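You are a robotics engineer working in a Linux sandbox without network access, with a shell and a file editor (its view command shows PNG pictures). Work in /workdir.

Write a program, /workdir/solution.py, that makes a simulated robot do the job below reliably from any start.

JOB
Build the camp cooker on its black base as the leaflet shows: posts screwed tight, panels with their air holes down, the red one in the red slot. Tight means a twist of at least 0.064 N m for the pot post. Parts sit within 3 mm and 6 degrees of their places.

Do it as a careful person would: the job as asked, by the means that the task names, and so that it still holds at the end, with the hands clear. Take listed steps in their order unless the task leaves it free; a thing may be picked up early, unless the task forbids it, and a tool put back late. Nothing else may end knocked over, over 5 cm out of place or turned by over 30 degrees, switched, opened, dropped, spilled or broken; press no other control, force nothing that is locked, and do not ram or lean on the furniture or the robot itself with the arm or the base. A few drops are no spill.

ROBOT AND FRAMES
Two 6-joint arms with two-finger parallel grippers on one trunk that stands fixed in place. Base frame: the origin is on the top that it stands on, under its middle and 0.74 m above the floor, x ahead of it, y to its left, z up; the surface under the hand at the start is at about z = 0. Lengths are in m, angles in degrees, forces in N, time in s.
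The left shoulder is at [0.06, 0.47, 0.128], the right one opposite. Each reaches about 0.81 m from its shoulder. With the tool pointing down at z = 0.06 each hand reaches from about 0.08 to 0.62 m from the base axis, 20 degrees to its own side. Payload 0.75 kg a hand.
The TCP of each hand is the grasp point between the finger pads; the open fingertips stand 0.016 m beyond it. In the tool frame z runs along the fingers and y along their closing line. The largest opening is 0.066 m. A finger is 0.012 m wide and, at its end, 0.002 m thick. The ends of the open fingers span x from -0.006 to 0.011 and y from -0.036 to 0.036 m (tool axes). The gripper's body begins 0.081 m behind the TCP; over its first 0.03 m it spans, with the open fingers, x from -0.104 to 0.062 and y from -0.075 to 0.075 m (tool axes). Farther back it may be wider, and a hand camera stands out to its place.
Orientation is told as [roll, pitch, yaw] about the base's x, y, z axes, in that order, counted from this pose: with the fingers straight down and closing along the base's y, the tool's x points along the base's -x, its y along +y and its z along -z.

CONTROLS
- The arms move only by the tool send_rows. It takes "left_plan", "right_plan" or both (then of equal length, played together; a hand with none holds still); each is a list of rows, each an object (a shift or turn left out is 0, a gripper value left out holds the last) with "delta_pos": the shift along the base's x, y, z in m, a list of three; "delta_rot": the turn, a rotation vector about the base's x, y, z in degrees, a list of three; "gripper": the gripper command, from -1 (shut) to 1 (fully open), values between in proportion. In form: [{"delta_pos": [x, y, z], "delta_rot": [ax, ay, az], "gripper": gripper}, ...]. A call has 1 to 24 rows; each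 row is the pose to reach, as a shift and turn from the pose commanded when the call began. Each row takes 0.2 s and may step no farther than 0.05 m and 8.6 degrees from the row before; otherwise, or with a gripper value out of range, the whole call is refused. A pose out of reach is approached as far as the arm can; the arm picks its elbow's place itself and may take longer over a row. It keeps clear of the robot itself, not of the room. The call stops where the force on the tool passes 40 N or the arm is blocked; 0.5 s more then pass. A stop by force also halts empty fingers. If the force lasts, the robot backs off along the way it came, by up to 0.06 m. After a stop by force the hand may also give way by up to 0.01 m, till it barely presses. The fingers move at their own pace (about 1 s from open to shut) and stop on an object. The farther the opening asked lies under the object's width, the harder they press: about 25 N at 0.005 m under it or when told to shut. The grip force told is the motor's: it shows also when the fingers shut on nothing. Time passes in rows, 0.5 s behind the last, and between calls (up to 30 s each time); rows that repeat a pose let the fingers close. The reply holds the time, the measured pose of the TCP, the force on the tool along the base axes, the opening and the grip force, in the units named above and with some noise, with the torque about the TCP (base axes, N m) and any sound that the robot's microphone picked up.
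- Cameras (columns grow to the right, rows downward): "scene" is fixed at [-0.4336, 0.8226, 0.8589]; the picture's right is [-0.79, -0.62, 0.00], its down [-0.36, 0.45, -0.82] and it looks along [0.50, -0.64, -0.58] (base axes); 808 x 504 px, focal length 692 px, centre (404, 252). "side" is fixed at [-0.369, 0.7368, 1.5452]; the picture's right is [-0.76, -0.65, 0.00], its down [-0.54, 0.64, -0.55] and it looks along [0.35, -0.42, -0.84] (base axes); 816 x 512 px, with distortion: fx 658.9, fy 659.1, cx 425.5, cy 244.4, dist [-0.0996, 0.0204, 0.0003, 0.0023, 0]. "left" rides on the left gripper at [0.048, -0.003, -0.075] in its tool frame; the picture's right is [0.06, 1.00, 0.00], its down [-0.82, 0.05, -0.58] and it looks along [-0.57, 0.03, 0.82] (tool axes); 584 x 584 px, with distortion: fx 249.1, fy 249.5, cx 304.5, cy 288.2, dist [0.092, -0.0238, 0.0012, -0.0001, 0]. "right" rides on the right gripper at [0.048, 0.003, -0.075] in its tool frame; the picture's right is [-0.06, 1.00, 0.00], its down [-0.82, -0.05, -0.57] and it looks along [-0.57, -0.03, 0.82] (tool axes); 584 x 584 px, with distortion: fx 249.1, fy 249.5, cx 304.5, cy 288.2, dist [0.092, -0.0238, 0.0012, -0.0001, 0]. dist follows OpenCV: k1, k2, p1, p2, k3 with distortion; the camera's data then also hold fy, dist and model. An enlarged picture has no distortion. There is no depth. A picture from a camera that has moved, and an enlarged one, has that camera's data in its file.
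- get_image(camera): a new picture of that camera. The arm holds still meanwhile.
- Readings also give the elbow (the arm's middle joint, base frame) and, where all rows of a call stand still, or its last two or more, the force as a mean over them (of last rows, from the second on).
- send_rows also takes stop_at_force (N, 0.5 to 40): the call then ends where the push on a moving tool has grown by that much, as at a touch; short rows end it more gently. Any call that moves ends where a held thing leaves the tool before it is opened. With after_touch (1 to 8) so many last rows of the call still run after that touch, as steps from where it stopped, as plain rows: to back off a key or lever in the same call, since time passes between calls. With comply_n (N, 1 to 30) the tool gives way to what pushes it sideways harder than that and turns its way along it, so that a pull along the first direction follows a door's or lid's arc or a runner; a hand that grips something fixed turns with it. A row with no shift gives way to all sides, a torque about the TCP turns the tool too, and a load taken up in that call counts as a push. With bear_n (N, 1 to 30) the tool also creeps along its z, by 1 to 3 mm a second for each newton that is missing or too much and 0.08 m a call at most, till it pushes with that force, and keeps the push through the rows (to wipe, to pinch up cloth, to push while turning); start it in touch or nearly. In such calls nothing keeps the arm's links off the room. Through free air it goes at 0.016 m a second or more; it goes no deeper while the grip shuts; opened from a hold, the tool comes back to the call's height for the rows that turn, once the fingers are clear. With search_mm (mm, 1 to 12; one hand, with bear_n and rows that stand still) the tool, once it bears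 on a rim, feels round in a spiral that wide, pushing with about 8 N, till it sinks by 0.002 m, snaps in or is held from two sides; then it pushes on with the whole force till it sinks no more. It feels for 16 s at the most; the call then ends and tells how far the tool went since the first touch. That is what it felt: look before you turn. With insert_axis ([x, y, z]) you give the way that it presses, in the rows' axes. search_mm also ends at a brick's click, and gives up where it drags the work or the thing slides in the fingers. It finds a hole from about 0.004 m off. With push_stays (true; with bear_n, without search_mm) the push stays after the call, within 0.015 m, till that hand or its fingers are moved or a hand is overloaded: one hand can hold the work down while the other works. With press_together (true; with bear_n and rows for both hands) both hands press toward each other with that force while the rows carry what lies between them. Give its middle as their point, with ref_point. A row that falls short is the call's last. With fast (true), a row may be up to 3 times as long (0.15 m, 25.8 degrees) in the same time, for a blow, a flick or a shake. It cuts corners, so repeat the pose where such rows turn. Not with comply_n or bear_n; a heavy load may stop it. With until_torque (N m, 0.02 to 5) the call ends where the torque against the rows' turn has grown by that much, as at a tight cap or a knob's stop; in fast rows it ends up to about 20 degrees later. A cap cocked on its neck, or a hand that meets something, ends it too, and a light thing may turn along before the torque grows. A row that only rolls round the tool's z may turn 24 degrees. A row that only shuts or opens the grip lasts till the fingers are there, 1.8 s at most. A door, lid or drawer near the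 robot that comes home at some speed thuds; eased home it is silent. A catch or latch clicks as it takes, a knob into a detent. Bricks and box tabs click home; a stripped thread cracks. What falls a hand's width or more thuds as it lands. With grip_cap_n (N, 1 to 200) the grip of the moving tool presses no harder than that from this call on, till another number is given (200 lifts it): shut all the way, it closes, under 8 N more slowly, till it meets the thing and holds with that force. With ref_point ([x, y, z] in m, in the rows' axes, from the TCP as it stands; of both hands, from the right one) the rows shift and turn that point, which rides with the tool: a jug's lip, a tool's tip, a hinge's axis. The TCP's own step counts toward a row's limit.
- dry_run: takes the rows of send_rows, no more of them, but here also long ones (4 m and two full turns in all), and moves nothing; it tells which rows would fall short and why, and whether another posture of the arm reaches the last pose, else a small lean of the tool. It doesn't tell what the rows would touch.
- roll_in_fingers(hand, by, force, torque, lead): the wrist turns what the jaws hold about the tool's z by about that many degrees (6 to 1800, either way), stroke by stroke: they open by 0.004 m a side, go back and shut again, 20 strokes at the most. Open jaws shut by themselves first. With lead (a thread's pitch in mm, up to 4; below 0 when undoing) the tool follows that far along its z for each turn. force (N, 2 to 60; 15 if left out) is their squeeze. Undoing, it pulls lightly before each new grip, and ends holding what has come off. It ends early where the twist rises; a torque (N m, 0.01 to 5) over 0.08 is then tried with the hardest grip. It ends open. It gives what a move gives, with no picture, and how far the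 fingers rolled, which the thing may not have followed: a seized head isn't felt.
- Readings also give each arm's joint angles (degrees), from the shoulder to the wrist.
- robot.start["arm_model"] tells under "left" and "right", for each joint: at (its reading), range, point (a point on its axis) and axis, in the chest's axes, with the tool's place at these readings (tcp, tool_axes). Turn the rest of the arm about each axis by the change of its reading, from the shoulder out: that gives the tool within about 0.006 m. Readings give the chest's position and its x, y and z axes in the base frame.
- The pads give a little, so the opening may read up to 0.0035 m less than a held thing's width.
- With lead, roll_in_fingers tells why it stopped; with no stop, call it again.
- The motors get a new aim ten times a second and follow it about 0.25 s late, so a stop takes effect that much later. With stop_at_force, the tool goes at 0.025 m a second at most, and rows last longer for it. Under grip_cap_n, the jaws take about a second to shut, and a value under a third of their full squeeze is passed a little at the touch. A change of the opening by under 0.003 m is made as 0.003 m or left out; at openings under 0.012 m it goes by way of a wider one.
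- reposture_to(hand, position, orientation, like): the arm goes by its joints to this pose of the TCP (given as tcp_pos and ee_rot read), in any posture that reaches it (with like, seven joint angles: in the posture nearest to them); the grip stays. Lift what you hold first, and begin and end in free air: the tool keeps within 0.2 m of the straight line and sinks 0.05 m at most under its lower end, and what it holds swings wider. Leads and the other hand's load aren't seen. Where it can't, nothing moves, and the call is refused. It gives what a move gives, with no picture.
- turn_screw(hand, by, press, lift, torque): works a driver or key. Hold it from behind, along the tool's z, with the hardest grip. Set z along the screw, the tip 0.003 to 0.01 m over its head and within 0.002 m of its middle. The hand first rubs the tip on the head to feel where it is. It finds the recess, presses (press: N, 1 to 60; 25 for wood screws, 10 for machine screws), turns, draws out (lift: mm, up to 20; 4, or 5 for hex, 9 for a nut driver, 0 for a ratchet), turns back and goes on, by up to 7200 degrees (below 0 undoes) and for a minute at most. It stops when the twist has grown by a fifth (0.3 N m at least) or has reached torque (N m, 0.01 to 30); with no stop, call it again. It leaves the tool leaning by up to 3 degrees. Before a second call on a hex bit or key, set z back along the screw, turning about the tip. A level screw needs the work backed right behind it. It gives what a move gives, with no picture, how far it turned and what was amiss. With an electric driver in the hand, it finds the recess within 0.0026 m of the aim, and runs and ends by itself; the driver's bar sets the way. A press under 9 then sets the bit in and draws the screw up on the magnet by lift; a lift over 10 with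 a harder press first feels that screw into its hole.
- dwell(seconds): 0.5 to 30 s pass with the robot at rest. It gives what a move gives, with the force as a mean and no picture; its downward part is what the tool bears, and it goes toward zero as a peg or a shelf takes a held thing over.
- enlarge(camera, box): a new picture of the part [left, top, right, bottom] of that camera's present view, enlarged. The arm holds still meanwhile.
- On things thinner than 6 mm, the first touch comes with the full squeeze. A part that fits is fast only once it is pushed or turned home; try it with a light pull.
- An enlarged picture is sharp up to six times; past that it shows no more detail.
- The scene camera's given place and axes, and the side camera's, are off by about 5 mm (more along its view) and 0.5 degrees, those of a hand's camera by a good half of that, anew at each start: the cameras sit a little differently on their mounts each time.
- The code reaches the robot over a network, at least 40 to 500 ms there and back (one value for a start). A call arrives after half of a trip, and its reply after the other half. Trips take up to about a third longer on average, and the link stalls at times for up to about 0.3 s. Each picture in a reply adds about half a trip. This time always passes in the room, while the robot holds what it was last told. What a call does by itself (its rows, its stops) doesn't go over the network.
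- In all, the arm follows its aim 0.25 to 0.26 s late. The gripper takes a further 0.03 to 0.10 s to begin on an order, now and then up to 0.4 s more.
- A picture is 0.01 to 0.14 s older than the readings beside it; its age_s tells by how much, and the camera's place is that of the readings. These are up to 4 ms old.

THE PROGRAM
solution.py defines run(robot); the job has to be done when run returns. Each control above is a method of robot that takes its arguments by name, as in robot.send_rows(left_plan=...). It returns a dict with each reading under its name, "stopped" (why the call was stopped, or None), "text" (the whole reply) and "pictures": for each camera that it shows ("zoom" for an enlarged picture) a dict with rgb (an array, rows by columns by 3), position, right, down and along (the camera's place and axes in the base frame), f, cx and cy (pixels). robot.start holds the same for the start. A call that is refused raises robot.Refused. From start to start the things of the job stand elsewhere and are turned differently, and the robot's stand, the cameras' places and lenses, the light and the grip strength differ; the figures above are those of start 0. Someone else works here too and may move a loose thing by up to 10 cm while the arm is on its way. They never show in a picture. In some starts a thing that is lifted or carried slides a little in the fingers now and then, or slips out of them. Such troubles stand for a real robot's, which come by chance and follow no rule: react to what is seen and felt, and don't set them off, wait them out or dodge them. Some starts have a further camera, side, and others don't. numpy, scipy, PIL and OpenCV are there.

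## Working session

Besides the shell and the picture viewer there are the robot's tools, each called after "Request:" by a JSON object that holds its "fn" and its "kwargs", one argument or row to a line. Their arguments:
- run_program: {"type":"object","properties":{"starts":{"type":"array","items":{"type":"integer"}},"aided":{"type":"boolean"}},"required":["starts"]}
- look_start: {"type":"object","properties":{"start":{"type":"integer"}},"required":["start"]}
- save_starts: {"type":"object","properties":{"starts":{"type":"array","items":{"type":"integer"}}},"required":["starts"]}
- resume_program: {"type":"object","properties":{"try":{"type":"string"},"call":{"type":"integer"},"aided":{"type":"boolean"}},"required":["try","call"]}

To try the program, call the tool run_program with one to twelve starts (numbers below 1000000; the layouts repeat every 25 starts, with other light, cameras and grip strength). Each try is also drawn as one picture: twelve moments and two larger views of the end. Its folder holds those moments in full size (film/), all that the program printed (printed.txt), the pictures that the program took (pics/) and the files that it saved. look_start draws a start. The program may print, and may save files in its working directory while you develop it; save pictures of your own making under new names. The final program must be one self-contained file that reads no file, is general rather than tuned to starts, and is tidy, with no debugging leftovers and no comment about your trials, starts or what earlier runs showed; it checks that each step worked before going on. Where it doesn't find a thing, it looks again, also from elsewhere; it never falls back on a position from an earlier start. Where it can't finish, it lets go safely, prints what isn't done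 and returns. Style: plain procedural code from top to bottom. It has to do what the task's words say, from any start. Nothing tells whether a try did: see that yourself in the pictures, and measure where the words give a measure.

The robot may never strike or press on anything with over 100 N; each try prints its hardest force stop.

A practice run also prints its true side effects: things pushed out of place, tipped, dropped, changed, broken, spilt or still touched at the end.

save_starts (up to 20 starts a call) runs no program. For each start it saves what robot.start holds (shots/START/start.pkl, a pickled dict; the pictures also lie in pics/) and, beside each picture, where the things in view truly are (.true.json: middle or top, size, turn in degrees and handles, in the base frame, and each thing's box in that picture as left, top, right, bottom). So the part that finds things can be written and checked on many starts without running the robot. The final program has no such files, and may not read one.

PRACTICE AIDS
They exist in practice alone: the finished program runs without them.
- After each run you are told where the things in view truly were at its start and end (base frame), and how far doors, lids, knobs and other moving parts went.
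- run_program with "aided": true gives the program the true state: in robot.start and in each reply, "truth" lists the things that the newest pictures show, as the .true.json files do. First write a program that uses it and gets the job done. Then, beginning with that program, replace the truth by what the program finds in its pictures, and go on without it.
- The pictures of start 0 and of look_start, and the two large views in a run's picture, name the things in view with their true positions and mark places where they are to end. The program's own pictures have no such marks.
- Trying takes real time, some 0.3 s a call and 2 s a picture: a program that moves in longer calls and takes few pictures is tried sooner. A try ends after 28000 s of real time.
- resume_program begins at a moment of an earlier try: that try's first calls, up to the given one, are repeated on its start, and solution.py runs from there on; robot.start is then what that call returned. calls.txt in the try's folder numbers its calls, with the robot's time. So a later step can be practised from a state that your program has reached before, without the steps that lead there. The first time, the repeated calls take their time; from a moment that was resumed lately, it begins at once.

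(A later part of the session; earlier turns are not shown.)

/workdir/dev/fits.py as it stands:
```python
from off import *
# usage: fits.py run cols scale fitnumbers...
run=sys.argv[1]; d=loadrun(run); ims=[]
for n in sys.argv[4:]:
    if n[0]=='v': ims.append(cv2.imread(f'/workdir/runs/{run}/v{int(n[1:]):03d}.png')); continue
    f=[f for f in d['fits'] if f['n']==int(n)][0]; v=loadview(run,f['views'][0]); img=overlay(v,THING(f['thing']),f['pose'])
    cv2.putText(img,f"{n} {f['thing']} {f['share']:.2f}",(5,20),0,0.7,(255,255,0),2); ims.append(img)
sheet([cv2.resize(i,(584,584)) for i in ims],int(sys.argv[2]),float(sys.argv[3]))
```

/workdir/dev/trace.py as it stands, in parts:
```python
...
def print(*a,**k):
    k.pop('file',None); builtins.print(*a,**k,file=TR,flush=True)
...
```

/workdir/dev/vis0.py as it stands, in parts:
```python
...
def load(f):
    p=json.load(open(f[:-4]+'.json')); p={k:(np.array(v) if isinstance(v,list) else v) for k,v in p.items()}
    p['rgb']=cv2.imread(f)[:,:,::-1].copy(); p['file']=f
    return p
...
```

Request:
{"fn": "run_program", "kwargs": {
  "starts": [201,205,215,220,202,207,208,210,211,212,214,217],
  "aided": true
}}

```text
start 201: the program ran to its end; ended at 1400 s after 790 calls; force stops 0; side effects: none; picture: runs/039_start201/film.png
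truly, at the start (base frame, m): priming pan middle [0.143, -0.043, 0.008], turned 12.0 degrees; red can stove middle [0.443, -0.225, 0.032], turned -54.0 degrees; copper filler cover middle [0.34, -0.22, 0.018], turned -90.0 degrees; pot ring middle [0.217, -0.352, 0.02], turned -160.0 degrees; blue brew pot middle [0.41, -0.359, 0.044], turned -90.0 degrees; blue brew lid middle [0.254, 0.338, 0.024], turned -74.0 degrees; low windscreen panel middle [0.4, 0.1, 0.032], turned 0.0 degrees; tall windscreen panel middle [0.4, 0.148, 0.052], turned 0.0 degrees; tall windscreen panel middle [0.4, 0.193, 0.052], turned 0.0 degrees; tall windscreen panel middle [0.4, 0.238, 0.052], turned 0.0 degrees; tall windscreen panel middle [0.4, 0.283, 0.052], turned 0.0 degrees; tall windscreen panel middle [0.4, 0.328, 0.052], turned 0.0 degrees; pot post middle [0.265, 0.095, 0.051], turned -90.0 degrees; pot post middle [0.265, 0.15, 0.051], turned -90.0 degrees; pot post middle [0.265, 0.205, 0.051], turned -90.0 degrees; cooker base middle [0.335, -0.055, 0.02], turned -90.0 degrees
truly, at the end (base frame, m): priming pan middle [0.336, -0.055, 0.027], turned 66.0 degrees; red can stove middle [0.336, -0.056, 0.044], turned 158.0 degrees; pot ring middle [0.335, -0.055, 0.1], turned 150.0 degrees; blue brew pot middle [0.335, -0.071, 0.128], turned -93.0 degrees; blue brew lid middle [0.335, -0.057, 0.171], turned -28.0 degrees; low windscreen panel middle [0.257, -0.055, 0.042], turned -90.0 degrees; tall windscreen panel middle [0.373, -0.124, 0.062], turned -150.0 degrees; tall windscreen panel middle [0.296, -0.123, 0.062], turned -30.0 degrees; tall windscreen panel middle [0.413, -0.057, 0.062], turned -90.0 degrees; tall windscreen panel middle [0.375, 0.012, 0.062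], turned -30.0 degrees; tall windscreen panel middle [0.296, 0.012, 0.062], turned -150.0 degrees; pot post middle [0.311, -0.096, 0.061], turned -122.0 degrees; pot post middle [0.382, -0.056, 0.061], turned -99.0 degrees; pot post middle [0.312, -0.015, 0.061], turned -120.0 degrees; cooker base middle [0.335, -0.056, 0.02], turned -90.0 degrees; green camp t-shirt middle [0.596, -0.485, 0.035], its own corners (two of the hem, then the upper outer ends) [[0.677, -0.489, 0.002], [0.601, -0.508, 0.001], [0.58, -0.386, 0.001], [0.657, -0.558, 0.003]], the middle of its top edge [0.504, -0.432, 0.002], 17% lying open
finished c787 t1392

start 205: the program ran to its end; ended at 1253 s after 631 calls; force stops 0; side effects: none; picture: runs/039_start205/film.png
truly, at the start (base frame, m): priming pan middle [0.173, -0.096, 0.015], turned -22.0 degrees; red can stove middle [0.43, -0.17, 0.032], turned -90.0 degrees; copper filler cover middle [0.361, -0.147, 0.018], turned -99.0 degrees; pot ring middle [0.16, -0.241, 0.017], turned -80.0 degrees; blue brew pot middle [0.41, -0.309, 0.044], turned -90.0 degrees; blue brew lid middle [0.251, 0.375, 0.024], turned -100.0 degrees; low windscreen panel middle [0.4, 0.15, 0.032], turned 0.0 degrees; tall windscreen panel middle [0.4, 0.198, 0.052], turned 0.0 degrees; tall windscreen panel middle [0.4, 0.243, 0.052], turned 0.0 degrees; tall windscreen panel middle [0.4, 0.288, 0.052], turned 0.0 degrees; tall windscreen panel middle [0.4, 0.333, 0.052], turned 0.0 degrees; tall windscreen panel middle [0.4, 0.378, 0.052], turned 0.0 degrees; pot post middle [0.265, 0.145, 0.051], turned -90.0 degrees; pot post middle [0.265, 0.2, 0.051], turned -90.0 degrees; pot post middle [0.265, 0.255, 0.051], turned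 -90.0 degrees; cooker base middle [0.335, -0.005, 0.02], turned -90.0 degrees
truly, at the end (base frame, m): priming pan middle [0.334, -0.005, 0.027], turned -71.0 degrees; red can stove middle [0.334, -0.005, 0.044], turned -29.0 degrees; copper filler cover middle [0.335, -0.004, 0.07], turned -40.0 degrees; pot ring middle [0.334, -0.006, 0.1], turned -91.0 degrees; blue brew pot middle [0.41, -0.309, 0.044], turned -90.0 degrees; blue brew lid middle [0.251, 0.375, 0.024], turned -100.0 degrees; low windscreen panel middle [0.4, 0.15, 0.032], turned 0.0 degrees; tall windscreen panel middle [0.3, -0.07, 0.058], turned -31.0 degrees; tall windscreen panel middle [0.4, 0.244, 0.051], turned 0.0 degrees; tall windscreen panel middle [0.4, 0.289, 0.051], turned 0.0 degrees; tall windscreen panel middle [0.4, 0.334, 0.051], turned 0.0 degrees; tall windscreen panel middle [0.4, 0.379, 0.051], turned 0.0 degrees; pot post middle [0.31, -0.046, 0.061], turned -127.0 degrees; pot post middle [0.381, -0.006, 0.061], turned 63.0 degrees; pot post middle [0.311, 0.035, 0.061], turned -121.0 degrees; green camp t-shirt middle [0.596, -0.435, 0.035], its own corners (two of the hem, then the upper outer ends) [[0.677, -0.439, 0.002], [0.601, -0.458, 0.001], [0.58, -0.336, 0.001], [0.657, -0.508, 0.003]], the middle of its top edge [0.504, -0.382, 0.002], 17% lying open
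 RECOVER tall panel c444 t828 Lost('the tall panel does not show in its seat') open 13.9
 look_for tall panel c452 t849 [299.2 -74.5 21.3]
FAILED tall panel at -60 degrees c499 t954 Trouble('the tall panel was not found')
 look_for tall panel c503 t971 None
FAILED tall panel at -60 degrees c541 t1047 Trouble('the tall panel was not found')
 look_for tall panel c545 t1063 None
FAILED tall panel at -60 degrees c583 t1140 Trouble('the tall panel was not found')
 look_for tall panel c587 t1156 None
FAILED tall panel at -60 degrees c625 t1233 Trouble('the tall panel was not found')

start 215: the program ran to its end; ended at 1332 s after 741 calls; force stops 0; side effects: none; picture: runs/039_start215/film.png
truly, at the start (base frame, m): priming pan middle [0.15, -0.129, 0.008], turned 76.0 degrees; red can stove middle [0.43, -0.22, 0.032], turned -90.0 degrees; copper filler cover middle [0.34, -0.22, 0.018], turned -90.0 degrees; pot ring middle [0.223, -0.368, 0.02], turned -25.0 degrees; blue brew pot middle [0.41, -0.359, 0.044], turned -90.0 degrees; blue brew lid middle [0.158, 0.277, 0.02], turned -98.0 degrees; low windscreen panel middle [0.4, 0.1, 0.032], turned 0.0 degrees; tall windscreen panel middle [0.4, 0.148, 0.052], turned 0.0 degrees; tall windscreen panel middle [0.4, 0.193, 0.052], turned 0.0 degrees; tall windscreen panel middle [0.4, 0.238, 0.052], turned 0.0 degrees; tall windscreen panel middle [0.4, 0.283, 0.052], turned 0.0 degrees; tall windscreen panel middle [0.4, 0.328, 0.052], turned 0.0 degrees; pot post middle [0.265, 0.095, 0.051], turned -90.0 degrees; pot post middle [0.265, 0.15, 0.051], turned -90.0 degrees; pot post middle [0.265, 0.205, 0.051], turned -90.0 degrees; cooker base middle [0.335, -0.055, 0.02], turned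 -90.0 degrees
truly, at the end (base frame, m): priming pan middle [0.334, -0.056, 0.027], turned 103.0 degrees; red can stove middle [0.335, -0.056, 0.044], turned 1.0 degrees; copper filler cover middle [0.334, -0.056, 0.07], turned -104.0 degrees; pot ring middle [0.335, -0.055, 0.1], turned -89.0 degrees; blue brew pot middle [0.335, -0.069, 0.128], turned -90.0 degrees; blue brew lid middle [0.334, -0.056, 0.171], turned 24.0 degrees; low windscreen panel middle [0.257, -0.055, 0.042], turned -89.0 degrees; tall windscreen panel middle [0.375, -0.122, 0.062], turned -149.0 degrees; tall windscreen panel middle [0.296, -0.123, 0.062], turned -29.0 degrees; tall windscreen panel middle [0.413, -0.055, 0.062], turned -89.0 degrees; tall windscreen panel middle [0.373, 0.012, 0.062], turned 151.0 degrees; tall windscreen panel middle [0.296, 0.012, 0.062], turned -149.0 degrees; pot post middle [0.311, -0.096, 0.061], turned -119.0 degrees; pot post middle [0.382, -0.055, 0.061], turned -74.0 degrees; pot post middle [0.311, -0.015, 0.061], turned -89.0 degrees; green camp t-shirt middle [0.596, -0.485, 0.035], its own corners (two of the hem, then the upper outer ends) [[0.677, -0.489, 0.002], [0.601, -0.508, 0.001], [0.58, -0.386, 0.001], [0.657, -0.558, 0.003]], the middle of its top edge [0.504, -0.432, 0.002], 17% lying open
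finished c738 t1324

start 220: the program ran to its end; ended at 1787 s after 800 calls; force stops 0; side effects: none; picture: runs/039_start220/film.png
truly, at the start (base frame, m): priming pan middle [0.182, -0.201, 0.016], turned -111.0 degrees; red can stove middle [0.438, -0.252, 0.032], turned -68.0 degrees; copper filler cover middle [0.459, -0.116, 0.018], turned -170.0 degrees; pot ring middle [0.229, -0.367, 0.02], turned 71.0 degrees; blue brew pot middle [0.41, -0.36, 0.044], turned -90.0 degrees; blue brew lid middle [0.19, 0.294, 0.024], turned 37.0 degrees; low windscreen panel middle [0.4, 0.1, 0.032], turned 0.0 degrees; tall windscreen panel middle [0.4, 0.147, 0.052], turned 0.0 degrees; tall windscreen panel middle [0.4, 0.192, 0.052], turned 0.0 degrees; tall windscreen panel middle [0.4, 0.237, 0.052], turned 0.0 degrees; tall windscreen panel middle [0.4, 0.282, 0.052], turned 0.0 degrees; tall windscreen panel middle [0.4, 0.327, 0.052], turned 0.0 degrees; pot post middle [0.265, 0.095, 0.051], turned -90.0 degrees; pot post middle [0.265, 0.15, 0.051], turned -90.0 degrees; pot post middle [0.265, 0.205, 0.051], turned -90.0 degrees; cooker base middle [0.335, -0.055, 0.02], turned -90.0 degrees
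truly, at the end (base frame, m): priming pan middle [0.334, -0.056, 0.027], turned -145.0 degrees; red can stove middle [0.334, -0.056, 0.044], turned 8.0 degrees; copper filler cover middle [0.334, -0.055, 0.07], turned -49.0 degrees; pot ring middle [0.335, -0.057, 0.1], turned 150.0 degrees; blue brew pot middle [0.335, -0.07, 0.128], turned -89.0 degrees; blue brew lid middle [0.333, -0.056, 0.171], turned -158.0 degrees; low windscreen panel middle [0.257, -0.056, 0.042], turned 91.0 degrees; tall windscreen panel middle [0.375, -0.123, 0.062], turned -149.0 degrees; tall windscreen panel middle [0.296, -0.124, 0.062], turned -29.0 degrees; tall windscreen panel middle [0.412, -0.056, 0.062], turned -89.0 degrees; tall windscreen panel middle [0.373, 0.012, 0.062], turned -29.0 degrees; tall windscreen panel middle [0.295, 0.011, 0.062], turned -149.0 degrees; pot post middle [0.311, -0.097, 0.061], turned -119.0 degrees; pot post middle [0.382, -0.056, 0.061], turned -90.0 degrees; pot post middle [0.311, -0.016, 0.061], turned 47.0 degrees; cooker base middle [0.335, -0.056, 0.02], turned -89.0 degrees
missing ['ring']
 RECOVER pan c255 t625 Lost('the pan is not where it was') open 18.0
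 look_for pan c262 t644 [186.4 -192.5 -1.7]
   found [190.1 -197.6 4.6] tilt 14
 look_for ring c333 t798 None
   found [238.9 -362.5 8.7] tilt 8
finished c797 t1776

start 202: the program ran to its end; ended at 1387 s after 784 calls; force stops 0; side effects: none; picture: runs/039_start202/film.png
truly, at the start (base frame, m): priming pan middle [0.164, -0.205, 0.013], turned 167.0 degrees; red can stove middle [0.416, -0.244, 0.032], turned -176.0 degrees; copper filler cover middle [0.346, -0.207, 0.018], turned -73.0 degrees; pot ring middle [0.241, -0.333, 0.02], turned -178.0 degrees; blue brew pot middle [0.41, -0.359, 0.044], turned -90.0 degrees; blue brew lid middle [0.175, 0.337, 0.022], turned 166.0 degrees; low windscreen panel middle [0.4, 0.1, 0.032], turned 0.0 degrees; tall windscreen panel middle [0.4, 0.148, 0.052], turned 0.0 degrees; tall windscreen panel middle [0.4, 0.193, 0.052], turned 0.0 degrees; tall windscreen panel middle [0.4, 0.238, 0.052], turned 0.0 degrees; tall windscreen panel middle [0.4, 0.283, 0.052], turned 0.0 degrees; tall windscreen panel middle [0.4, 0.328, 0.052], turned 0.0 degrees; pot post middle [0.265, 0.095, 0.051], turned -90.0 degrees; pot post middle [0.265, 0.15, 0.051], turned -90.0 degrees; pot post middle [0.265, 0.205, 0.051], turned -90.0 degrees; cooker base middle [0.335, -0.055, 0.02], turned -90.0 degrees
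truly, at the end (base frame, m): priming pan middle [0.334, -0.056, 0.027], turned 130.0 degrees; red can stove middle [0.334, -0.055, 0.044], turned 139.0 degrees; copper filler cover middle [0.334, -0.054, 0.07], turned -74.0 degrees; pot ring middle [0.334, -0.056, 0.1], turned 150.0 degrees; blue brew pot middle [0.334, -0.07, 0.128], turned -90.0 degrees; blue brew lid middle [0.335, -0.055, 0.171], turned -28.0 degrees; low windscreen panel middle [0.256, -0.056, 0.042], turned 90.0 degrees; tall windscreen panel middle [0.374, -0.123, 0.062], turned -149.0 degrees; tall windscreen panel middle [0.296, -0.123, 0.062], turned -30.0 degrees; tall windscreen panel middle [0.412, -0.056, 0.062], turned -90.0 degrees; tall windscreen panel middle [0.373, 0.012, 0.062], turned -29.0 degrees; tall windscreen panel middle [0.296, 0.012, 0.062], turned -150.0 degrees; pot post middle [0.311, -0.096, 0.061], turned -136.0 degrees; pot post middle [0.381, -0.056, 0.061], turned 50.0 degrees; pot post middle [0.311, -0.015, 0.061], turned -121.0 degrees; cooker base middle [0.334, -0.056, 0.02], turned -90.0 degrees
finished c782 t1380

start 207: the program ran to its end; ended at 1306 s after 757 calls; force stops 0; side effects: none; picture: runs/039_start207/film.png
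truly, at the start (base frame, m): priming pan middle [0.173, -0.008, 0.015], turned 4.0 degrees; red can stove middle [0.43, -0.22, 0.032], turned -90.0 degrees; copper filler cover middle [0.347, -0.234, 0.018], turned 78.0 degrees; pot ring middle [0.26, -0.35, 0.02], turned -90.0 degrees; blue brew pot middle [0.41, -0.359, 0.044], turned -90.0 degrees; blue brew lid middle [0.181, 0.258, 0.023], turned 63.0 degrees; low windscreen panel middle [0.4, 0.1, 0.032], turned 0.0 degrees; tall windscreen panel middle [0.4, 0.148, 0.052], turned 0.0 degrees; tall windscreen panel middle [0.4, 0.193, 0.052], turned 0.0 degrees; tall windscreen panel middle [0.4, 0.238, 0.052], turned 0.0 degrees; tall windscreen panel middle [0.4, 0.283, 0.052], turned 0.0 degrees; tall windscreen panel middle [0.4, 0.328, 0.052], turned 0.0 degrees; pot post middle [0.265, 0.095, 0.051], turned -90.0 degrees; pot post middle [0.265, 0.15, 0.051], turned -90.0 degrees; pot post middle [0.265, 0.205, 0.051], turned -90.0 degrees; cooker base middle [0.335, -0.055, 0.02], turned -90.0 degrees
truly, at the end (base frame, m): priming pan middle [0.335, -0.055, 0.027], turned -165.0 degrees; red can stove middle [0.334, -0.055, 0.044], turned -1.0 degrees; copper filler cover middle [0.335, -0.055, 0.07], turned 63.0 degrees; pot ring middle [0.336, -0.055, 0.1], turned -90.0 degrees; blue brew pot middle [0.335, -0.071, 0.128], turned -90.0 degrees; blue brew lid middle [0.335, -0.056, 0.171], turned 154.0 degrees; low windscreen panel middle [0.257, -0.056, 0.042], turned -90.0 degrees; tall windscreen panel middle [0.374, -0.123, 0.062], turned -149.0 degrees; tall windscreen panel middle [0.295, -0.123, 0.062], turned -29.0 degrees; tall windscreen panel middle [0.413, -0.056, 0.062], turned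 -89.0 degrees; tall windscreen panel middle [0.374, 0.012, 0.062], turned -29.0 degrees; tall windscreen panel middle [0.296, 0.012, 0.062], turned -149.0 degrees; pot post middle [0.311, -0.097, 0.061], turned -121.0 degrees; pot post middle [0.382, -0.056, 0.061], turned -85.0 degrees; pot post middle [0.311, -0.015, 0.061], turned -114.0 degrees; green camp t-shirt middle [0.596, -0.485, 0.035], its own corners (two of the hem, then the upper outer ends) [[0.677, -0.489, 0.002], [0.601, -0.508, 0.001], [0.58, -0.386, 0.001], [0.657, -0.558, 0.003]], the middle of its top edge [0.504, -0.432, 0.002], 17% lying open
finished c754 t1299

start 208: the program ran to its end; ended at 1402 s after 811 calls; force stops 0; side effects: none; picture: runs/039_start208/film.png
truly, at the start (base frame, m): priming pan middle [0.218, -0.218, 0.017], turned -55.0 degrees; red can stove middle [0.413, -0.244, 0.032], turned -3.0 degrees; copper filler cover middle [0.34, -0.22, 0.018], turned -90.0 degrees; pot ring middle [0.26, -0.35, 0.02], turned -90.0 degrees; blue brew pot middle [0.41, -0.36, 0.044], turned -90.0 degrees; blue brew lid middle [0.198, 0.372, 0.023], turned 8.0 degrees; low windscreen panel middle [0.4, 0.1, 0.032], turned 0.0 degrees; tall windscreen panel middle [0.4, 0.147, 0.052], turned 0.0 degrees; tall windscreen panel middle [0.4, 0.192, 0.052], turned 0.0 degrees; tall windscreen panel middle [0.4, 0.237, 0.052], turned 0.0 degrees; tall windscreen panel middle [0.4, 0.282, 0.052], turned 0.0 degrees; tall windscreen panel middle [0.4, 0.327, 0.052], turned 0.0 degrees; pot post middle [0.265, 0.095, 0.051], turned -90.0 degrees; pot post middle [0.265, 0.15, 0.051], turned -90.0 degrees; pot post middle [0.265, 0.205, 0.051], turned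 -90.0 degrees; cooker base middle [0.335, -0.055, 0.02], turned -90.0 degrees
truly, at the end (base frame, m): priming pan middle [0.334, -0.057, 0.027], turned -81.0 degrees; red can stove middle [0.335, -0.056, 0.044], turned -48.0 degrees; pot ring middle [0.334, -0.055, 0.1], turned -90.0 degrees; blue brew pot middle [0.335, -0.07, 0.128], turned -90.0 degrees; blue brew lid middle [0.335, -0.055, 0.171], turned 143.0 degrees; low windscreen panel middle [0.256, -0.057, 0.042], turned -89.0 degrees; tall windscreen panel middle [0.374, -0.123, 0.062], turned -149.0 degrees; tall windscreen panel middle [0.295, -0.124, 0.062], turned -29.0 degrees; tall windscreen panel middle [0.412, -0.056, 0.062], turned -89.0 degrees; tall windscreen panel middle [0.372, 0.012, 0.062], turned -29.0 degrees; tall windscreen panel middle [0.295, 0.011, 0.062], turned -149.0 degrees; pot post middle [0.311, -0.097, 0.061], turned -121.0 degrees; pot post middle [0.381, -0.056, 0.061], turned -59.0 degrees; pot post middle [0.31, -0.015, 0.061], turned 60.0 degrees; green camp t-shirt middle [0.596, -0.485, 0.035], its own corners (two of the hem, then the upper outer ends) [[0.677, -0.49, 0.002], [0.601, -0.508, 0.001], [0.58, -0.386, 0.001], [0.657, -0.558, 0.003]], the middle of its top edge [0.504, -0.433, 0.002], 17% lying open; cooker base middle [0.334, -0.056, 0.02], turned -90.0 degrees
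finished c808 t1394

start 210: the program ran to its end; ended at 1500 s after 770 calls; force stops 0; side effects: none; picture: runs/039_start210/film.png
truly, at the start (base frame, m): priming pan middle [0.172, -0.196, 0.014], turned -136.0 degrees; red can stove middle [0.43, -0.22, 0.032], turned -90.0 degrees; copper filler cover middle [0.34, -0.22, 0.018], turned -90.0 degrees; pot ring middle [0.224, -0.354, 0.02], turned 93.0 degrees; blue brew pot middle [0.41, -0.359, 0.044], turned -90.0 degrees; blue brew lid middle [0.255, 0.371, 0.023], turned -121.0 degrees; low windscreen panel middle [0.4, 0.1, 0.032], turned 0.0 degrees; tall windscreen panel middle [0.4, 0.148, 0.052], turned 0.0 degrees; tall windscreen panel middle [0.4, 0.193, 0.052], turned 0.0 degrees; tall windscreen panel middle [0.4, 0.238, 0.052], turned 0.0 degrees; tall windscreen panel middle [0.4, 0.283, 0.052], turned 0.0 degrees; tall windscreen panel middle [0.4, 0.328, 0.052], turned 0.0 degrees; pot post middle [0.265, 0.095, 0.051], turned -90.0 degrees; pot post middle [0.265, 0.15, 0.051], turned -90.0 degrees; pot post middle [0.265, 0.205, 0.051], turned -90.0 degrees; cooker base middle [0.335, -0.055, 0.02], turned -90.0 degrees
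truly, at the end (base frame, m): priming pan middle [0.335, -0.055, 0.027], turned -176.0 degrees; red can stove middle [0.335, -0.055, 0.044], turned 0.0 degrees; copper filler cover middle [0.334, -0.055, 0.07], turned -45.0 degrees; pot ring middle [0.336, -0.056, 0.1], turned 30.0 degrees; blue brew pot middle [0.334, -0.071, 0.128], turned -90.0 degrees; blue brew lid middle [0.335, -0.056, 0.171], turned 0.0 degrees; low windscreen panel middle [0.257, -0.055, 0.042], turned -90.0 degrees; tall windscreen panel middle [0.373, -0.124, 0.062], turned -150.0 degrees; tall windscreen panel middle [0.295, -0.123, 0.062], turned -30.0 degrees; tall windscreen panel middle [0.413, -0.057, 0.062], turned -90.0 degrees; tall windscreen panel middle [0.375, 0.011, 0.062], turned -30.0 degrees; tall windscreen panel middle [0.297, 0.012, 0.062], turned -150.0 degrees; pot post middle [0.311, -0.097, 0.061], turned -131.0 degrees; pot post middle [0.382, -0.056, 0.061], turned 151.0 degrees; pot post middle [0.311, -0.015, 0.061], turned 33.0 degrees; cooker base middle [0.335, -0.056, 0.02], turned -90.0 degrees
 RECOVER post c95 t219 Lost('a part slipped out of the left hand') open 5.0
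finished c767 t1491

start 211: the program ran to its end; ended at 1461 s after 836 calls; force stops 0; side effects: none; picture: runs/039_start211/film.png
truly, at the start (base frame, m): priming pan middle [0.178, -0.161, 0.016], turned -175.0 degrees; red can stove middle [0.43, -0.22, 0.032], turned -90.0 degrees; copper filler cover middle [0.34, -0.22, 0.018], turned -90.0 degrees; pot ring middle [0.199, -0.319, 0.02], turned -33.0 degrees; blue brew pot middle [0.41, -0.36, 0.044], turned -90.0 degrees; blue brew lid middle [0.246, 0.375, 0.022], turned 99.0 degrees; low windscreen panel middle [0.4, 0.1, 0.032], turned 0.0 degrees; tall windscreen panel middle [0.4, 0.147, 0.052], turned 0.0 degrees; tall windscreen panel middle [0.4, 0.192, 0.052], turned 0.0 degrees; tall windscreen panel middle [0.4, 0.237, 0.052], turned 0.0 degrees; tall windscreen panel middle [0.4, 0.282, 0.052], turned 0.0 degrees; tall windscreen panel middle [0.4, 0.327, 0.052], turned 0.0 degrees; pot post middle [0.265, 0.095, 0.051], turned -90.0 degrees; pot post middle [0.265, 0.15, 0.051], turned -90.0 degrees; pot post middle [0.265, 0.205, 0.051], turned -90.0 degrees; cooker base middle [0.335, -0.055, 0.02], turned -90.0 degrees
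truly, at the end (base frame, m): priming pan middle [0.333, -0.056, 0.027], turned 139.0 degrees; red can stove middle [0.333, -0.055, 0.044], turned -65.0 degrees; copper filler cover middle [0.334, -0.055, 0.07], turned -164.0 degrees; pot ring middle [0.334, -0.056, 0.1], turned -89.0 degrees; blue brew pot middle [0.335, -0.07, 0.128], turned -89.0 degrees; blue brew lid middle [0.334, -0.056, 0.171], turned -140.0 degrees; low windscreen panel middle [0.256, -0.057, 0.042], turned -89.0 degrees; tall windscreen panel middle [0.374, -0.123, 0.062], turned 31.0 degrees; tall windscreen panel middle [0.295, -0.124, 0.062], turned -29.0 degrees; tall windscreen panel middle [0.412, -0.055, 0.062], turned -89.0 degrees; tall windscreen panel middle [0.372, 0.012, 0.062], turned -29.0 degrees; tall windscreen panel middle [0.293, 0.011, 0.062], turned -149.0 degrees; pot post middle [0.311, -0.097, 0.061], turned -123.0 degrees; pot post middle [0.381, -0.055, 0.061], turned 82.0 degrees; pot post middle [0.31, -0.016, 0.061], turned -105.0 degrees; cooker base middle [0.334, -0.056, 0.02], turned -89.0 degrees
 RECOVER stove c282 t566 Lost('the stove is not where it was') open 66.0
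 look_for stove c289 t582 [428.5 -220.2 11.0]
   found [388.2 -270.3 10.3] tilt 3
finished c833 t1453

start 212: the program ran to its end; ended at 1395 s after 796 calls; force stops 0; side effects: none; picture: runs/039_start212/film.png
truly, at the start (base frame, m): priming pan middle [0.176, -0.087, 0.015], turned 71.0 degrees; red can stove middle [0.43, -0.22, 0.032], turned -90.0 degrees; copper filler cover middle [0.353, -0.252, 0.018], turned -146.0 degrees; pot ring middle [0.209, -0.368, 0.02], turned -67.0 degrees; blue brew pot middle [0.41, -0.36, 0.044], turned -90.0 degrees; blue brew lid middle [0.258, 0.373, 0.023], turned 156.0 degrees; low windscreen panel middle [0.4, 0.1, 0.032], turned 0.0 degrees; tall windscreen panel middle [0.4, 0.147, 0.052], turned 0.0 degrees; tall windscreen panel middle [0.4, 0.192, 0.052], turned 0.0 degrees; tall windscreen panel middle [0.4, 0.237, 0.052], turned 0.0 degrees; tall windscreen panel middle [0.4, 0.282, 0.052], turned 0.0 degrees; tall windscreen panel middle [0.4, 0.327, 0.052], turned 0.0 degrees; pot post middle [0.265, 0.095, 0.051], turned -90.0 degrees; pot post middle [0.265, 0.15, 0.051], turned -90.0 degrees; pot post middle [0.265, 0.205, 0.051], turned -90.0 degrees; cooker base middle [0.335, -0.055, 0.02], turned -90.0 degrees
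truly, at the end (base frame, m): priming pan middle [0.334, -0.055, 0.027], turned 105.0 degrees; red can stove middle [0.333, -0.056, 0.044], turned -5.0 degrees; copper filler cover middle [0.332, -0.056, 0.07], turned -81.0 degrees; pot ring middle [0.335, -0.055, 0.1], turned 30.0 degrees; blue brew pot middle [0.334, -0.07, 0.128], turned -90.0 degrees; blue brew lid middle [0.334, -0.055, 0.171], turned -98.0 degrees; low windscreen panel middle [0.257, -0.057, 0.042], turned -89.0 degrees; tall windscreen panel middle [0.374, -0.123, 0.062], turned 31.0 degrees; tall windscreen panel middle [0.295, -0.123, 0.062], turned -29.0 degrees; tall windscreen panel middle [0.413, -0.055, 0.062], turned -89.0 degrees; tall windscreen panel middle [0.374, 0.012, 0.062], turned -29.0 degrees; tall windscreen panel middle [0.295, 0.011, 0.062], turned -149.0 degrees; pot post middle [0.311, -0.097, 0.061], turned -147.0 degrees; pot post middle [0.382, -0.056, 0.061], turned -74.0 degrees; pot post middle [0.311, -0.015, 0.061], turned -105.0 degrees; cooker base middle [0.335, -0.056, 0.02], turned -90.0 degrees
 RECOVER pan c265 t521 Lost('the pan is not in the fingers') open 0.4
 RECOVER stove c296 t574 Lost('the stove is not where it was') open 65.9
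 look_for stove c303 t590 [436.0 -219.3 6.1]
   found [380.6 -187.8 12.9] tilt 4
finished c793 t1387

start 214: the program ran to its end; ended at 1839 s after 935 calls; force stops 0; side effects: none; picture: runs/039_start214/film.png
truly, at the start (base frame, m): priming pan middle [0.183, -0.114, 0.017], turned -25.0 degrees; red can stove middle [0.4, -0.255, 0.032], turned -90.0 degrees; copper filler cover middle [0.34, -0.22, 0.018], turned -90.0 degrees; pot ring middle [0.204, -0.325, 0.02], turned 87.0 degrees; blue brew pot middle [0.41, -0.359, 0.044], turned -90.0 degrees; blue brew lid middle [0.221, 0.298, 0.024], turned -172.0 degrees; low windscreen panel middle [0.4, 0.1, 0.032], turned 0.0 degrees; tall windscreen panel middle [0.4, 0.148, 0.052], turned 0.0 degrees; tall windscreen panel middle [0.4, 0.193, 0.052], turned 0.0 degrees; tall windscreen panel middle [0.4, 0.238, 0.052], turned 0.0 degrees; tall windscreen panel middle [0.4, 0.283, 0.052], turned 0.0 degrees; tall windscreen panel middle [0.4, 0.328, 0.052], turned 0.0 degrees; pot post middle [0.265, 0.095, 0.051], turned -90.0 degrees; pot post middle [0.265, 0.15, 0.051], turned -90.0 degrees; pot post middle [0.265, 0.205, 0.051], turned -90.0 degrees; cooker base middle [0.335, -0.055, 0.02], turned -90.0 degrees
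truly, at the end (base frame, m): priming pan middle [0.335, -0.056, 0.027], turned -140.0 degrees; red can stove middle [0.335, -0.057, 0.044], turned 167.0 degrees; copper filler cover middle [0.335, -0.056, 0.07], turned -30.0 degrees; pot ring middle [0.334, -0.057, 0.1], turned 30.0 degrees; blue brew pot middle [0.334, -0.072, 0.128], turned -90.0 degrees; blue brew lid middle [0.334, -0.057, 0.171], turned -24.0 degrees; low windscreen panel middle [0.257, -0.057, 0.042], turned -90.0 degrees; tall windscreen panel middle [0.373, -0.125, 0.062], turned -150.0 degrees; tall windscreen panel middle [0.294, -0.124, 0.062], turned -30.0 degrees; tall windscreen panel middle [0.412, -0.057, 0.062], turned -90.0 degrees; tall windscreen panel middle [0.374, 0.011, 0.062], turned -30.0 degrees; tall windscreen panel middle [0.295, 0.011, 0.062], turned -150.0 degrees; pot post middle [0.311, -0.097, 0.061], turned -121.0 degrees; pot post middle [0.381, -0.057, 0.061], turned -76.0 degrees; pot post middle [0.311, -0.016, 0.061], turned -121.0 degrees; cooker base middle [0.334, -0.057, 0.02], turned -90.0 degrees
 RECOVER pan c262 t566 Lost('the pan is not where it was') open 18.0
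 look_for pan c269 t583 [185.3 -114.6 5.9]
   found [184.4 -116.5 9.5] tilt 12
 RECOVER pan c279 t608 Lost('the pan is not where it was') open 17.6
 look_for pan c286 t626 [184.4 -116.5 9.5]
   found [183.1 -113.8 5.2] tilt 4
 RECOVER pan c297 t652 Lost('the pan is not where it was') open 18.4
 look_for pan c305 t672 [183.1 -113.8 5.2]
   found [186.3 -114.9 0.2] tilt 12
 RECOVER pan c315 t693 Lost('the pan is not where it was') open 17.8
 RECOVER pot c802 t1520 Lost('the pot is not where it was') open 21.6
 look_for pot c810 t1539 [413.3 -344.7 9.2]
   found [377.2 -262.4 8.1] tilt 1
 RECOVER pot c832 t1599 Trouble('the pot does not show in the fingers') open 2.0
 look_for pot c843 t1635 [377.2 -263.1 8.9]
   found [371.0 -257.1 12.8] tilt 7
finished c932 t1830

start 217: the program ran to its end; ended at 1605 s after 889 calls; force stops 0; side effects: none; picture: runs/039_start217/film.png
truly, at the start (base frame, m): priming pan middle [0.172, -0.083, 0.014], turned -71.0 degrees; red can stove middle [0.43, -0.22, 0.032], turned -90.0 degrees; copper filler cover middle [0.34, -0.22, 0.018], turned -90.0 degrees; pot ring middle [0.193, -0.292, 0.02], turned -50.0 degrees; blue brew pot middle [0.41, -0.359, 0.044], turned -90.0 degrees; blue brew lid middle [0.235, 0.356, 0.024], turned 120.0 degrees; low windscreen panel middle [0.4, 0.1, 0.032], turned 0.0 degrees; tall windscreen panel middle [0.4, 0.148, 0.052], turned 0.0 degrees; tall windscreen panel middle [0.4, 0.193, 0.052], turned 0.0 degrees; tall windscreen panel middle [0.4, 0.238, 0.052], turned 0.0 degrees; tall windscreen panel middle [0.4, 0.283, 0.052], turned 0.0 degrees; tall windscreen panel middle [0.4, 0.328, 0.052], turned 0.0 degrees; pot post middle [0.265, 0.095, 0.051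], turned -90.0 degrees; pot post middle [0.265, 0.15, 0.051], turned -90.0 degrees; pot post middle [0.265, 0.205, 0.051], turned -90.0 degrees; cooker base middle [0.335, -0.055, 0.02], turned -90.0 degrees
truly, at the end (base frame, m): priming pan middle [0.334, -0.058, 0.027], turned -43.0 degrees; red can stove middle [0.335, -0.057, 0.044], turned -122.0 degrees; copper filler cover middle [0.335, -0.056, 0.07], turned 133.0 degrees; pot ring middle [0.334, -0.058, 0.1], turned -89.0 degrees; blue brew pot middle [0.334, -0.071, 0.128], turned -89.0 degrees; blue brew lid middle [0.334, -0.055, 0.171], turned 15.0 degrees; low windscreen panel middle [0.256, -0.059, 0.042], turned -89.0 degrees; tall windscreen panel middle [0.373, -0.125, 0.062], turned -149.0 degrees; tall windscreen panel middle [0.296, -0.126, 0.062], turned -29.0 degrees; tall windscreen panel middle [0.412, -0.056, 0.062], turned -89.0 degrees; tall windscreen panel middle [0.372, 0.01, 0.062], turned -29.0 degrees; tall windscreen panel middle [0.294, 0.01, 0.062], turned -149.0 degrees; pot post middle [0.311, -0.098, 0.061], turned -124.0 degrees; pot post middle [0.381, -0.057, 0.061], turned -76.0 degrees; pot post middle [0.31, -0.017, 0.061], turned -120.0 degrees; cooker base middle [0.334, -0.057, 0.02], turned -89.0 degrees
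missing ['tall panel', 'tall panel', 'tall panel', 'tall panel', 'tall panel']
 look_for tall panel c473 t862 None
   found [410.7 150.2 9.0] tilt 0
finished c886 t1596
```

```bash
cd /workdir; cat > tmp/seg.sh <<'E'
#!/bin/bash
# seg.sh RUN "step name" lines [skip]
n=$(grep -n "^== $2" runs/$1/trace.txt | head -1 | cut -d: -f1); sed -n "$n,\$p" runs/$1/trace.txt | grep -v "^  File\|^    [a-z^~]" | tail -n +${4:-1} | head -$3 | cut -c1-165
E
chmod +x tmp/seg.sh; tmp/seg.sh 039_start205 "tall panel at -60" 60 24; cat > tmp/tr.py <<'E'
import pickle,sys,numpy as np
d=pickle.load(open(f'/workdir/runs/{sys.argv[1]}/log.pkl','rb')); a,b=int(sys.argv[3]),int(sys.argv[4]); prev=[]
for l in d['log']:
    if l['r'].get('truth') and a<=l['n']<=b:
        s=[(t['centre'],t['yaw'],t['tilt']) for t in l['r']['truth'] if sys.argv[2] in t['name']]
        new=[x for x in s if x not in prev]
        if new: print(l['n'],l['name'],new)
        prev=s or prev
E
python3 tmp/tr.py 039_start205 tall 405 455
```

```text
      fit232 c404 v[133] tall panel share 0.96 n 74 at [299.01 -72.72  28.7 ] tilt 1.0 d [-0.76  2.66  0.61  1.8   0.19 -0.09]
   off_seat beside 2.4 above 9.9 tilt 1.0
   creep  c405 t779 off [0.6 -2.0 0.2 -0.3 -0.0 0.2] z 126.4 F [1.7 -6.0 0.0]
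      fit233 c406 v[134] base share 0.84 n 158 at [337.13  -3.61   8.84] tilt 0.1 d [ 0.22 -0.15 -0.25 -0.08 -0.05  0.01]
      fit234 c407 v[135] tall panel share 0.72 n 61 at [298.42 -72.9   38.71] tilt 0.4 d [ 0.07  0.14 -0.13 -0.01  0.07  0.13]
      fit235 c407 v[135] tall panel share 0.73 n 62 at [298.9  -72.26  38.67] tilt 0.2 d [ 0.55  0.78 -0.17  0.41 -0.22 -0.1 ]
      fit236 c407 v[135] tall panel share 0.74 n 67 at [297.95 -73.79  38.69] tilt 1.0 d [-0.4  -0.75 -0.15 -0.61  0.4   0.2 ]
      fit237 c407 v[135] tall panel share 0.79 n 66 at [298.97 -71.94  38.7 ] tilt 0.4 d [ 0.62  1.1  -0.13  0.62 -0.3   0.15]
   creep  c408 t782 off [1.0 -0.4 0.2 0.2 0.1 0.2] z 123.6 F [1.7 -6.5 0.3]
   settle c408 t782 off [0.9 -0.2 0.2 0.2 0.1 0.2] z 123.6 F [1.7 -6.5 0.3]
   creep  c409 t784 off [1.0 -0.2 7.9 -0.9 -0.2 0.1] z 119.3 F [1.0 -3.9 3.2]
   off_seat beside 1.8 above 12.9 tilt 0.9
      fit238 c410 v[136] tall panel share 0.83 n 63 at [298.9  -72.04  31.41] tilt 0.6 d [ 0.16  0.48  0.05  0.33 -0.12 -0.1 ]
      fit239 c410 v[136] tall panel share 0.84 n 64 at [298.92 -72.05  31.4 ] tilt 0.6 d [ 0.18  0.47  0.04  0.33 -0.13 -0.1 ]
      fit240 c410 v[136] tall panel share 0.86 n 66 at [298.99 -71.83  31.42] tilt 0.6 d [ 0.26  0.69  0.05  0.47 -0.19 -0.06]
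      fit241 c410 v[136] tall panel share 0.87 n 67 at [299.08 -71.71  31.41] tilt 0.5 d [ 0.34  0.81  0.05  0.56 -0.24 -0.02]
   off_seat beside 1.4 above 12.6 tilt 0.6
   creep  c411 t786 off [-0.8 -0.5 -0.3 -0.3 0.1 -0.3] z 126.1 F [-1.0 3.6 -0.9]
      fit242 c412 v[137] base share 0.85 n 150 at [337.34  -3.82   8.84] tilt 0.2 d [ 0.45  0.13 -0.45 -0.14 -0.05  0.02]
      fit243 c413 v[138] tall panel share 0.71 n 60 at [296.8  -72.66  38.91] tilt 0.8 d [-0.31 -0.52  0.07 -0.37  0.2   0.06]
      fit244 c413 v[138] tall panel share 0.74 n 62 at [296.77 -72.73  38.92] tilt 0.8 d [-0.34 -0.58  0.09 -0.41  0.22  0.07]
      fit245 c413 v[138] tall panel share 0.78 n 68 at [294.89 -69.35  40.42] tilt 1.4 d [-2.22  2.79  1.58  1.45  0.8  -0.16]
      fit246 c413 v[138] tall panel share 0.77 n 67 at [294.93 -69.3   40.41] tilt 1.4 d [-2.18  2.84  1.57  1.49  0.78 -0.12]
   creep  c414 t789 off [1.4 -1.5 1.7 0.1 -0.1 0.2] z 123.6 F [1.4 -5.7 0.4]
   settle c415 t790 off [0.9 0.3 -0.1 -0.1 -0.2 0.0] z 121.7 F [1.4 -5.7 0.6]
   creep  c416 t792 off [1.9 -1.4 8.7 -0.9 -0.6 0.1] z 118.5 F [0.3 -0.1 8.1]
   off_seat beside 4.2 above 13.6 tilt 1.1
      fit247 c417 v[139] tall panel share 0.70 n 56 at [300.14 -75.02  32.4 ] tilt 1.2 d [-0.65 -0.45 -0.04 -0.26  0.34  0.14]
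      fit248 c417 v[139] tall panel share 0.89 n 72 at [300.34 -75.14  31.11] tilt 0.9 d [-0.45 -0.57 -1.34  0.28  1.2   0.12]
      fit249 c417 v[139] tall panel share 0.90 n 73 at [300.34 -75.23  31.09] tilt 1.0 d [-0.44 -0.66 -1.36  0.22  1.22  0.1 ]
   off_seat beside 4.6 above 12.3 tilt 0.9
   creep  c418 t794 off [-0.1 -0.0 0.1 -0.1 0.2 0.2] z 126.3 F [-0.9 0.7 -2.1]
      fit250 c419 v[140] base share 0.85 n 152 at [337.34  -3.99   8.88] tilt 0.1 d [ 0.42  0.02 -0.39 -0.08 -0.06  0.04]
      fit251 c420 v[141] tall panel share 0.76 n 67 at [298.27 -71.27  39.22] tilt 0.5 d [ 0.5   0.94  0.15  0.5  -0.35 -0.2 ]
      fit252 c420 v[141] tall panel share 0.78 n 69 at [294.68 -69.37  40.99] tilt 1.7 d [-3.09  2.84  1.92  1.21  1.17 -0.32]
      fit253 c420 v[141] tall panel share 0.83 n 73 at [294.78 -69.29  41.02] tilt 1.5 d [-2.99  2.93  1.96  1.14  0.87 -0.26]
      fit254 c420 v[141] tall panel share 0.80 n 70 at [294.75 -69.24  41.01] tilt 1.7 d [-3.02  2.97  1.95  1.29  1.1  -0.25]
   creep  c421 t797 off [-0.8 -1.1 0.6 0.2 0.2 -0.1] z 122.0 F [0.9 -5.6 0.5]
   settle c422 t798 off [0.2 -0.3 0.2 -0.3 -0.2 -0.0] z 121.5 F [0.0 -4.9 -0.5]
   creep  c423 t800 off [0.5 -1.8 3.8 -0.6 -0.2 -0.1] z 113.1 F [0.5 -1.7 1.0]
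   off_seat beside 2.2 above 8.7 tilt 0.7
   creep  c424 t802 off [1.6 -2.5 5.0 -1.1 -0.5 -0.1] z 107.3 F [0.2 -1.1 4.6]
   off_seat beside 4.1 above 3.0 tilt 1.2
   creep  c425 t804 off [2.1 -2.7 7.6 -1.2 -0.5 -0.0] z 106.9 F [1.7 0.8 5.4]
      fit255 c426 v[142] tall panel share 0.61 n 46 at [299.9  -75.04  21.16] tilt 1.5 d [-1.37 -0.34 -0.37 -0.34  0.78  0.26]
      fit256 c426 v[142] tall panel share 0.86 n 66 at [302.59 -76.5   19.83] tilt 1.6 d [ 1.32 -1.8  -1.7  -0.41  0.46  0.32]
      fit257 c426 v[142] tall panel share 0.88 n 65 at [302.44 -76.82  19.82] tilt 1.8 d [ 1.17 -2.12 -1.71 -0.63  0.58  0.23]
      fit258 c426 v[142] tall panel share 0.88 n 65 at [302.43 -76.88  19.82] tilt 1.8 d [ 1.16 -2.18 -1.71 -0.67  0.59  0.2 ]
   off_seat beside 6.8 above 0.9 tilt 1.6
   creep  c427 t806 off [-1.3 -2.0 -2.6 -0.3 0.0 -0.1] z 111.5 F [-0.7 -0.1 -2.0]
      fit259 c428 v[143] base share 0.82 n 142 at [337.32  -3.79   9.  ] tilt 0.2 d [ 0.27 -0.01 -0.3  -0.16 -0.06 -0.02]
      fit260 c429 v[144] tall panel share 0.88 n 65 at [297.06 -73.46  24.43] tilt 0.7 d [-0.24 -0.49 -0.07 -0.32  0.2  -0.02]
      fit261 c429 v[144] tall panel share 0.88 n 65 at [297.08 -73.47  24.42] tilt 0.7 d [-0.22 -0.5  -0.08 -0.32  0.19 -0.01]
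      fit262 c429 v[144] tall panel share 0.87 n 65 at [297.03 -73.57  24.42] tilt 0.8 d [-0.28 -0.61 -0.09 -0.39  0.23 -0.07]
   creep  c430 t808 off [-1.8 -1.7 1.5 -0.4 0.2 -0.2] z 112.8 F [-0.4 -2.8 -0.7]
   settle c432 t811 off [-1.9 -1.0 0.4 -0.3 0.2 0.1] z 111.7 F [-2.0 1.5 -2.0]
   off_seat beside 1.3 above 5.4 tilt 0.3
   creep  c433 t812 off [-0.4 -2.0 5.9 -0.5 -0.2 -0.0] z 110.2 F [0.0 -1.6 0.8]
   off_seat beside 1.9 above 3.9 tilt 0.5
   creep  c434 t814 off [0.2 -3.0 6.0 -1.0 -0.6 -0.2] z 106.4 F [-0.7 -4.1 5.2]
405 send_rows [([0.295, -0.076, 0.081], -30.0, 2), ([0.4, 0.244, 0.051], 0.0, 6), ([0.4, 0.289, 0.051], 0.0, 6), ([0.4, 0.334, 0.051], 0.0, 6), ([0.4, 0.379, 0.051], 0.0, 6)]
407 enlarge [([0.295, -0.075, 0.081], -30.0, 2)]
408 send_rows [([0.295, -0.075, 0.078], -30.0, 2)]
409 send_rows [([0.295, -0.075, 0.074], -31.0, 3)]
411 send_rows [([0.293, -0.076, 0.081], -31.0, 3)]
414 send_rows [([0.297, -0.079, 0.078], -30.0, 4)]
415 send_rows [([0.297, -0.077, 0.077], -30.0, 4)]
416 send_rows [([0.297, -0.078, 0.074], -30.0, 3)]
418 send_rows [([0.294, -0.076, 0.081], -30.0, 3)]
421 send_rows [([0.296, -0.078, 0.077], -31.0, 4)]
422 send_rows [([0.297, -0.077, 0.076], -30.0, 4)]
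423 send_rows [([0.298, -0.079, 0.068], -30.0, 5)]
424 send_rows [([0.298, -0.08, 0.062], -30.0, 5)]
425 send_rows [([0.299, -0.08, 0.062], -30.0, 5)]
427 send_rows [([0.293, -0.077, 0.066], -31.0, 4)]
428 enlarge [([0.293, -0.077, 0.067], -31.0, 4)]
430 send_rows [([0.293, -0.077, 0.068], -31.0, 4)]
431 send_rows [([0.293, -0.076, 0.067], -31.0, 4)]
432 send_rows [([0.293, -0.076, 0.067], -30.0, 4)]
433 send_rows [([0.294, -0.077, 0.065], -31.0, 4)]
434 send_rows [([0.295, -0.078, 0.062], -31.0, 4)]
436 send_rows [([0.295, -0.078, 0.063], -31.0, 4)]
437 send_rows [([0.298, -0.074, 0.061], -31.0, 13)]
438 send_rows [([0.3, -0.07, 0.058], -31.0, 23)]
```

```bash
cd /workdir; tmp/seg.sh 039_start205 "tall panel at -60" 24; python3 tmp/tr.py 039_start205 tall 385 405 | cut -c1-200; python3 dev/fits.py 039_start205 3 0.62 $(tmp/seg.sh 039_start205 "tall panel at -60" 24 | grep "panel share" | sed 's/ *fit\([0-9]*\) c[0-9]* v\[\([0-9]*\)\].*/\2 \1/' | awk '{a[$1]=$2} END{for(k in a) print a[k]}' | sort -n | tr '\n' ' ') 237 258
```

```text
== tall panel at -60 degrees c385 t741
 take tall panel c385 t741 left cost 4.3 at [402.4 202.8 9.0] grip [0.0 0.0 77.0] lean 20
   grip   c387 t748 22 -> 21.8 0.1N
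      fit223 c389 v[129] tall panel share 0.96 n 76 at [402.91 196.43   9.2 ] tilt 6.5 d [ 0.47 -6.4   0.2  -6.45 -0.12 -0.73]
   creep  c390 t755 off [0.1 -2.7 2.0 0.1 0.2 -0.1] z 98.4 F [-0.1 -0.4 1.7]
   settle c392 t757 off [0.1 -0.7 0.5 -0.0 -0.1 -0.3] z 96.8 F [1.9 -1.8 -0.6]
   grip   c393 t759 0 -> 1.0 33.0N
   creep  c394 t761 off [-1.7 0.8 -2.8 0.3 0.5 0.1] z 124.0 F [-0.5 -0.4 -1.9]
      fit224 c395 v[130] tall panel share 0.94 n 83 at [401.16 201.12  35.93] tilt 0.0 d [ 0.46  0.19 -0.14  0.04 -0.47  0.12]
      fit225 c395 v[130] tall panel share 0.92 n 81 at [399.04 200.93  36.88] tilt 0.9 d [-1.67  0.    0.81 -0.05  0.44  0.12]
 put c395 t761 [-39.0 -67.5 10.0]
      fit226 c397 v[131] base share 0.89 n 154 at [336.93  -3.52   8.78] tilt 0.1 d [ 0.21  0.08 -0.11 -0.14 -0.03  0.1 ]
      fit227 c398 v[132] tall panel share 0.89 n 78 at [300.16 -71.36  51.73] tilt 0.5 d [-0.09 -0.01 -0.06  0.03  0.05 -0.11]
      fit228 c398 v[132] tall panel share 0.89 n 78 at [300.17 -71.36  51.73] tilt 0.5 d [-0.08 -0.01 -0.06  0.03  0.05 -0.11]
      fit229 c398 v[132] tall panel share 0.89 n 78 at [300.16 -71.38  51.71] tilt 0.5 d [-0.09 -0.02 -0.09  0.03  0.05 -0.12]
   creep  c399 t771 off [-1.0 0.6 -1.8 0.0 0.1 0.3] z 122.1 F [1.4 -0.8 1.7]
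   settle c401 t773 off [-0.5 0.7 -0.5 0.1 -0.0 -0.4] z 123.4 F [-0.8 4.4 -1.5]
   creep  c402 t775 off [1.8 -1.7 4.9 -0.4 -0.3 0.0] z 116.8 F [-0.4 0.2 0.4]
   off_seat beside 3.1 above 9.9 tilt 0.5
   creep  c403 t776 off [1.1 -3.2 11.1 -0.9 -0.8 -0.1] z 116.0 F [-2.3 5.6 8.0]
   off_seat beside 4.8 above 9.1 tilt 1.2
      fit230 c404 v[133] tall panel share 0.82 n 66 at [298.27 -74.42  28.58] tilt 0.3 d [-1.5   0.96  0.49  0.67  0.74 -0.07]
      fit231 c404 v[133] tall panel share 0.81 n 65 at [298.14 -74.33  28.66] tilt 0.2 d [-1.63  1.05  0.57  0.71  0.8  -0.06]
      fit232 c404 v[133] tall panel share 0.96 n 74 at [299.01 -72.72  28.7 ] tilt 1.0 d [-0.76  2.66  0.61  1.8   0.19 -0.09]
385 enlarge [([0.4, 0.199, 0.051], 0.0, 6), ([0.4, 0.244, 0.051], 0.0, 6), ([0.4, 0.289, 0.051], 0.0, 6), ([0.4, 0.334, 0.051], 0.0, 6), ([0.4, 0.379, 0.051], 0.0, 6)]
393 send_rows [([0.4, 0.197, 0.052], 0.0, 2)]
394 send_rows [([0.398, 0.199, 0.078], 0.0, 0)]
396 send_rows [([0.297, -0.073, 0.095], -30.0, 0)]
399 send_rows [([0.293, -0.072, 0.077], -30.0, 0)]
400 send_rows [([0.293, -0.073, 0.076], -31.0, 0)]
401 send_rows [([0.294, -0.072, 0.078], -31.0, 0)]
402 send_rows [([0.296, -0.075, 0.071], -31.0, 0)]
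403 send_rows [([0.296, -0.075, 0.071], -31.0, 1)]
405 send_rows [([0.295, -0.076, 0.081], -30.0, 2)]
```

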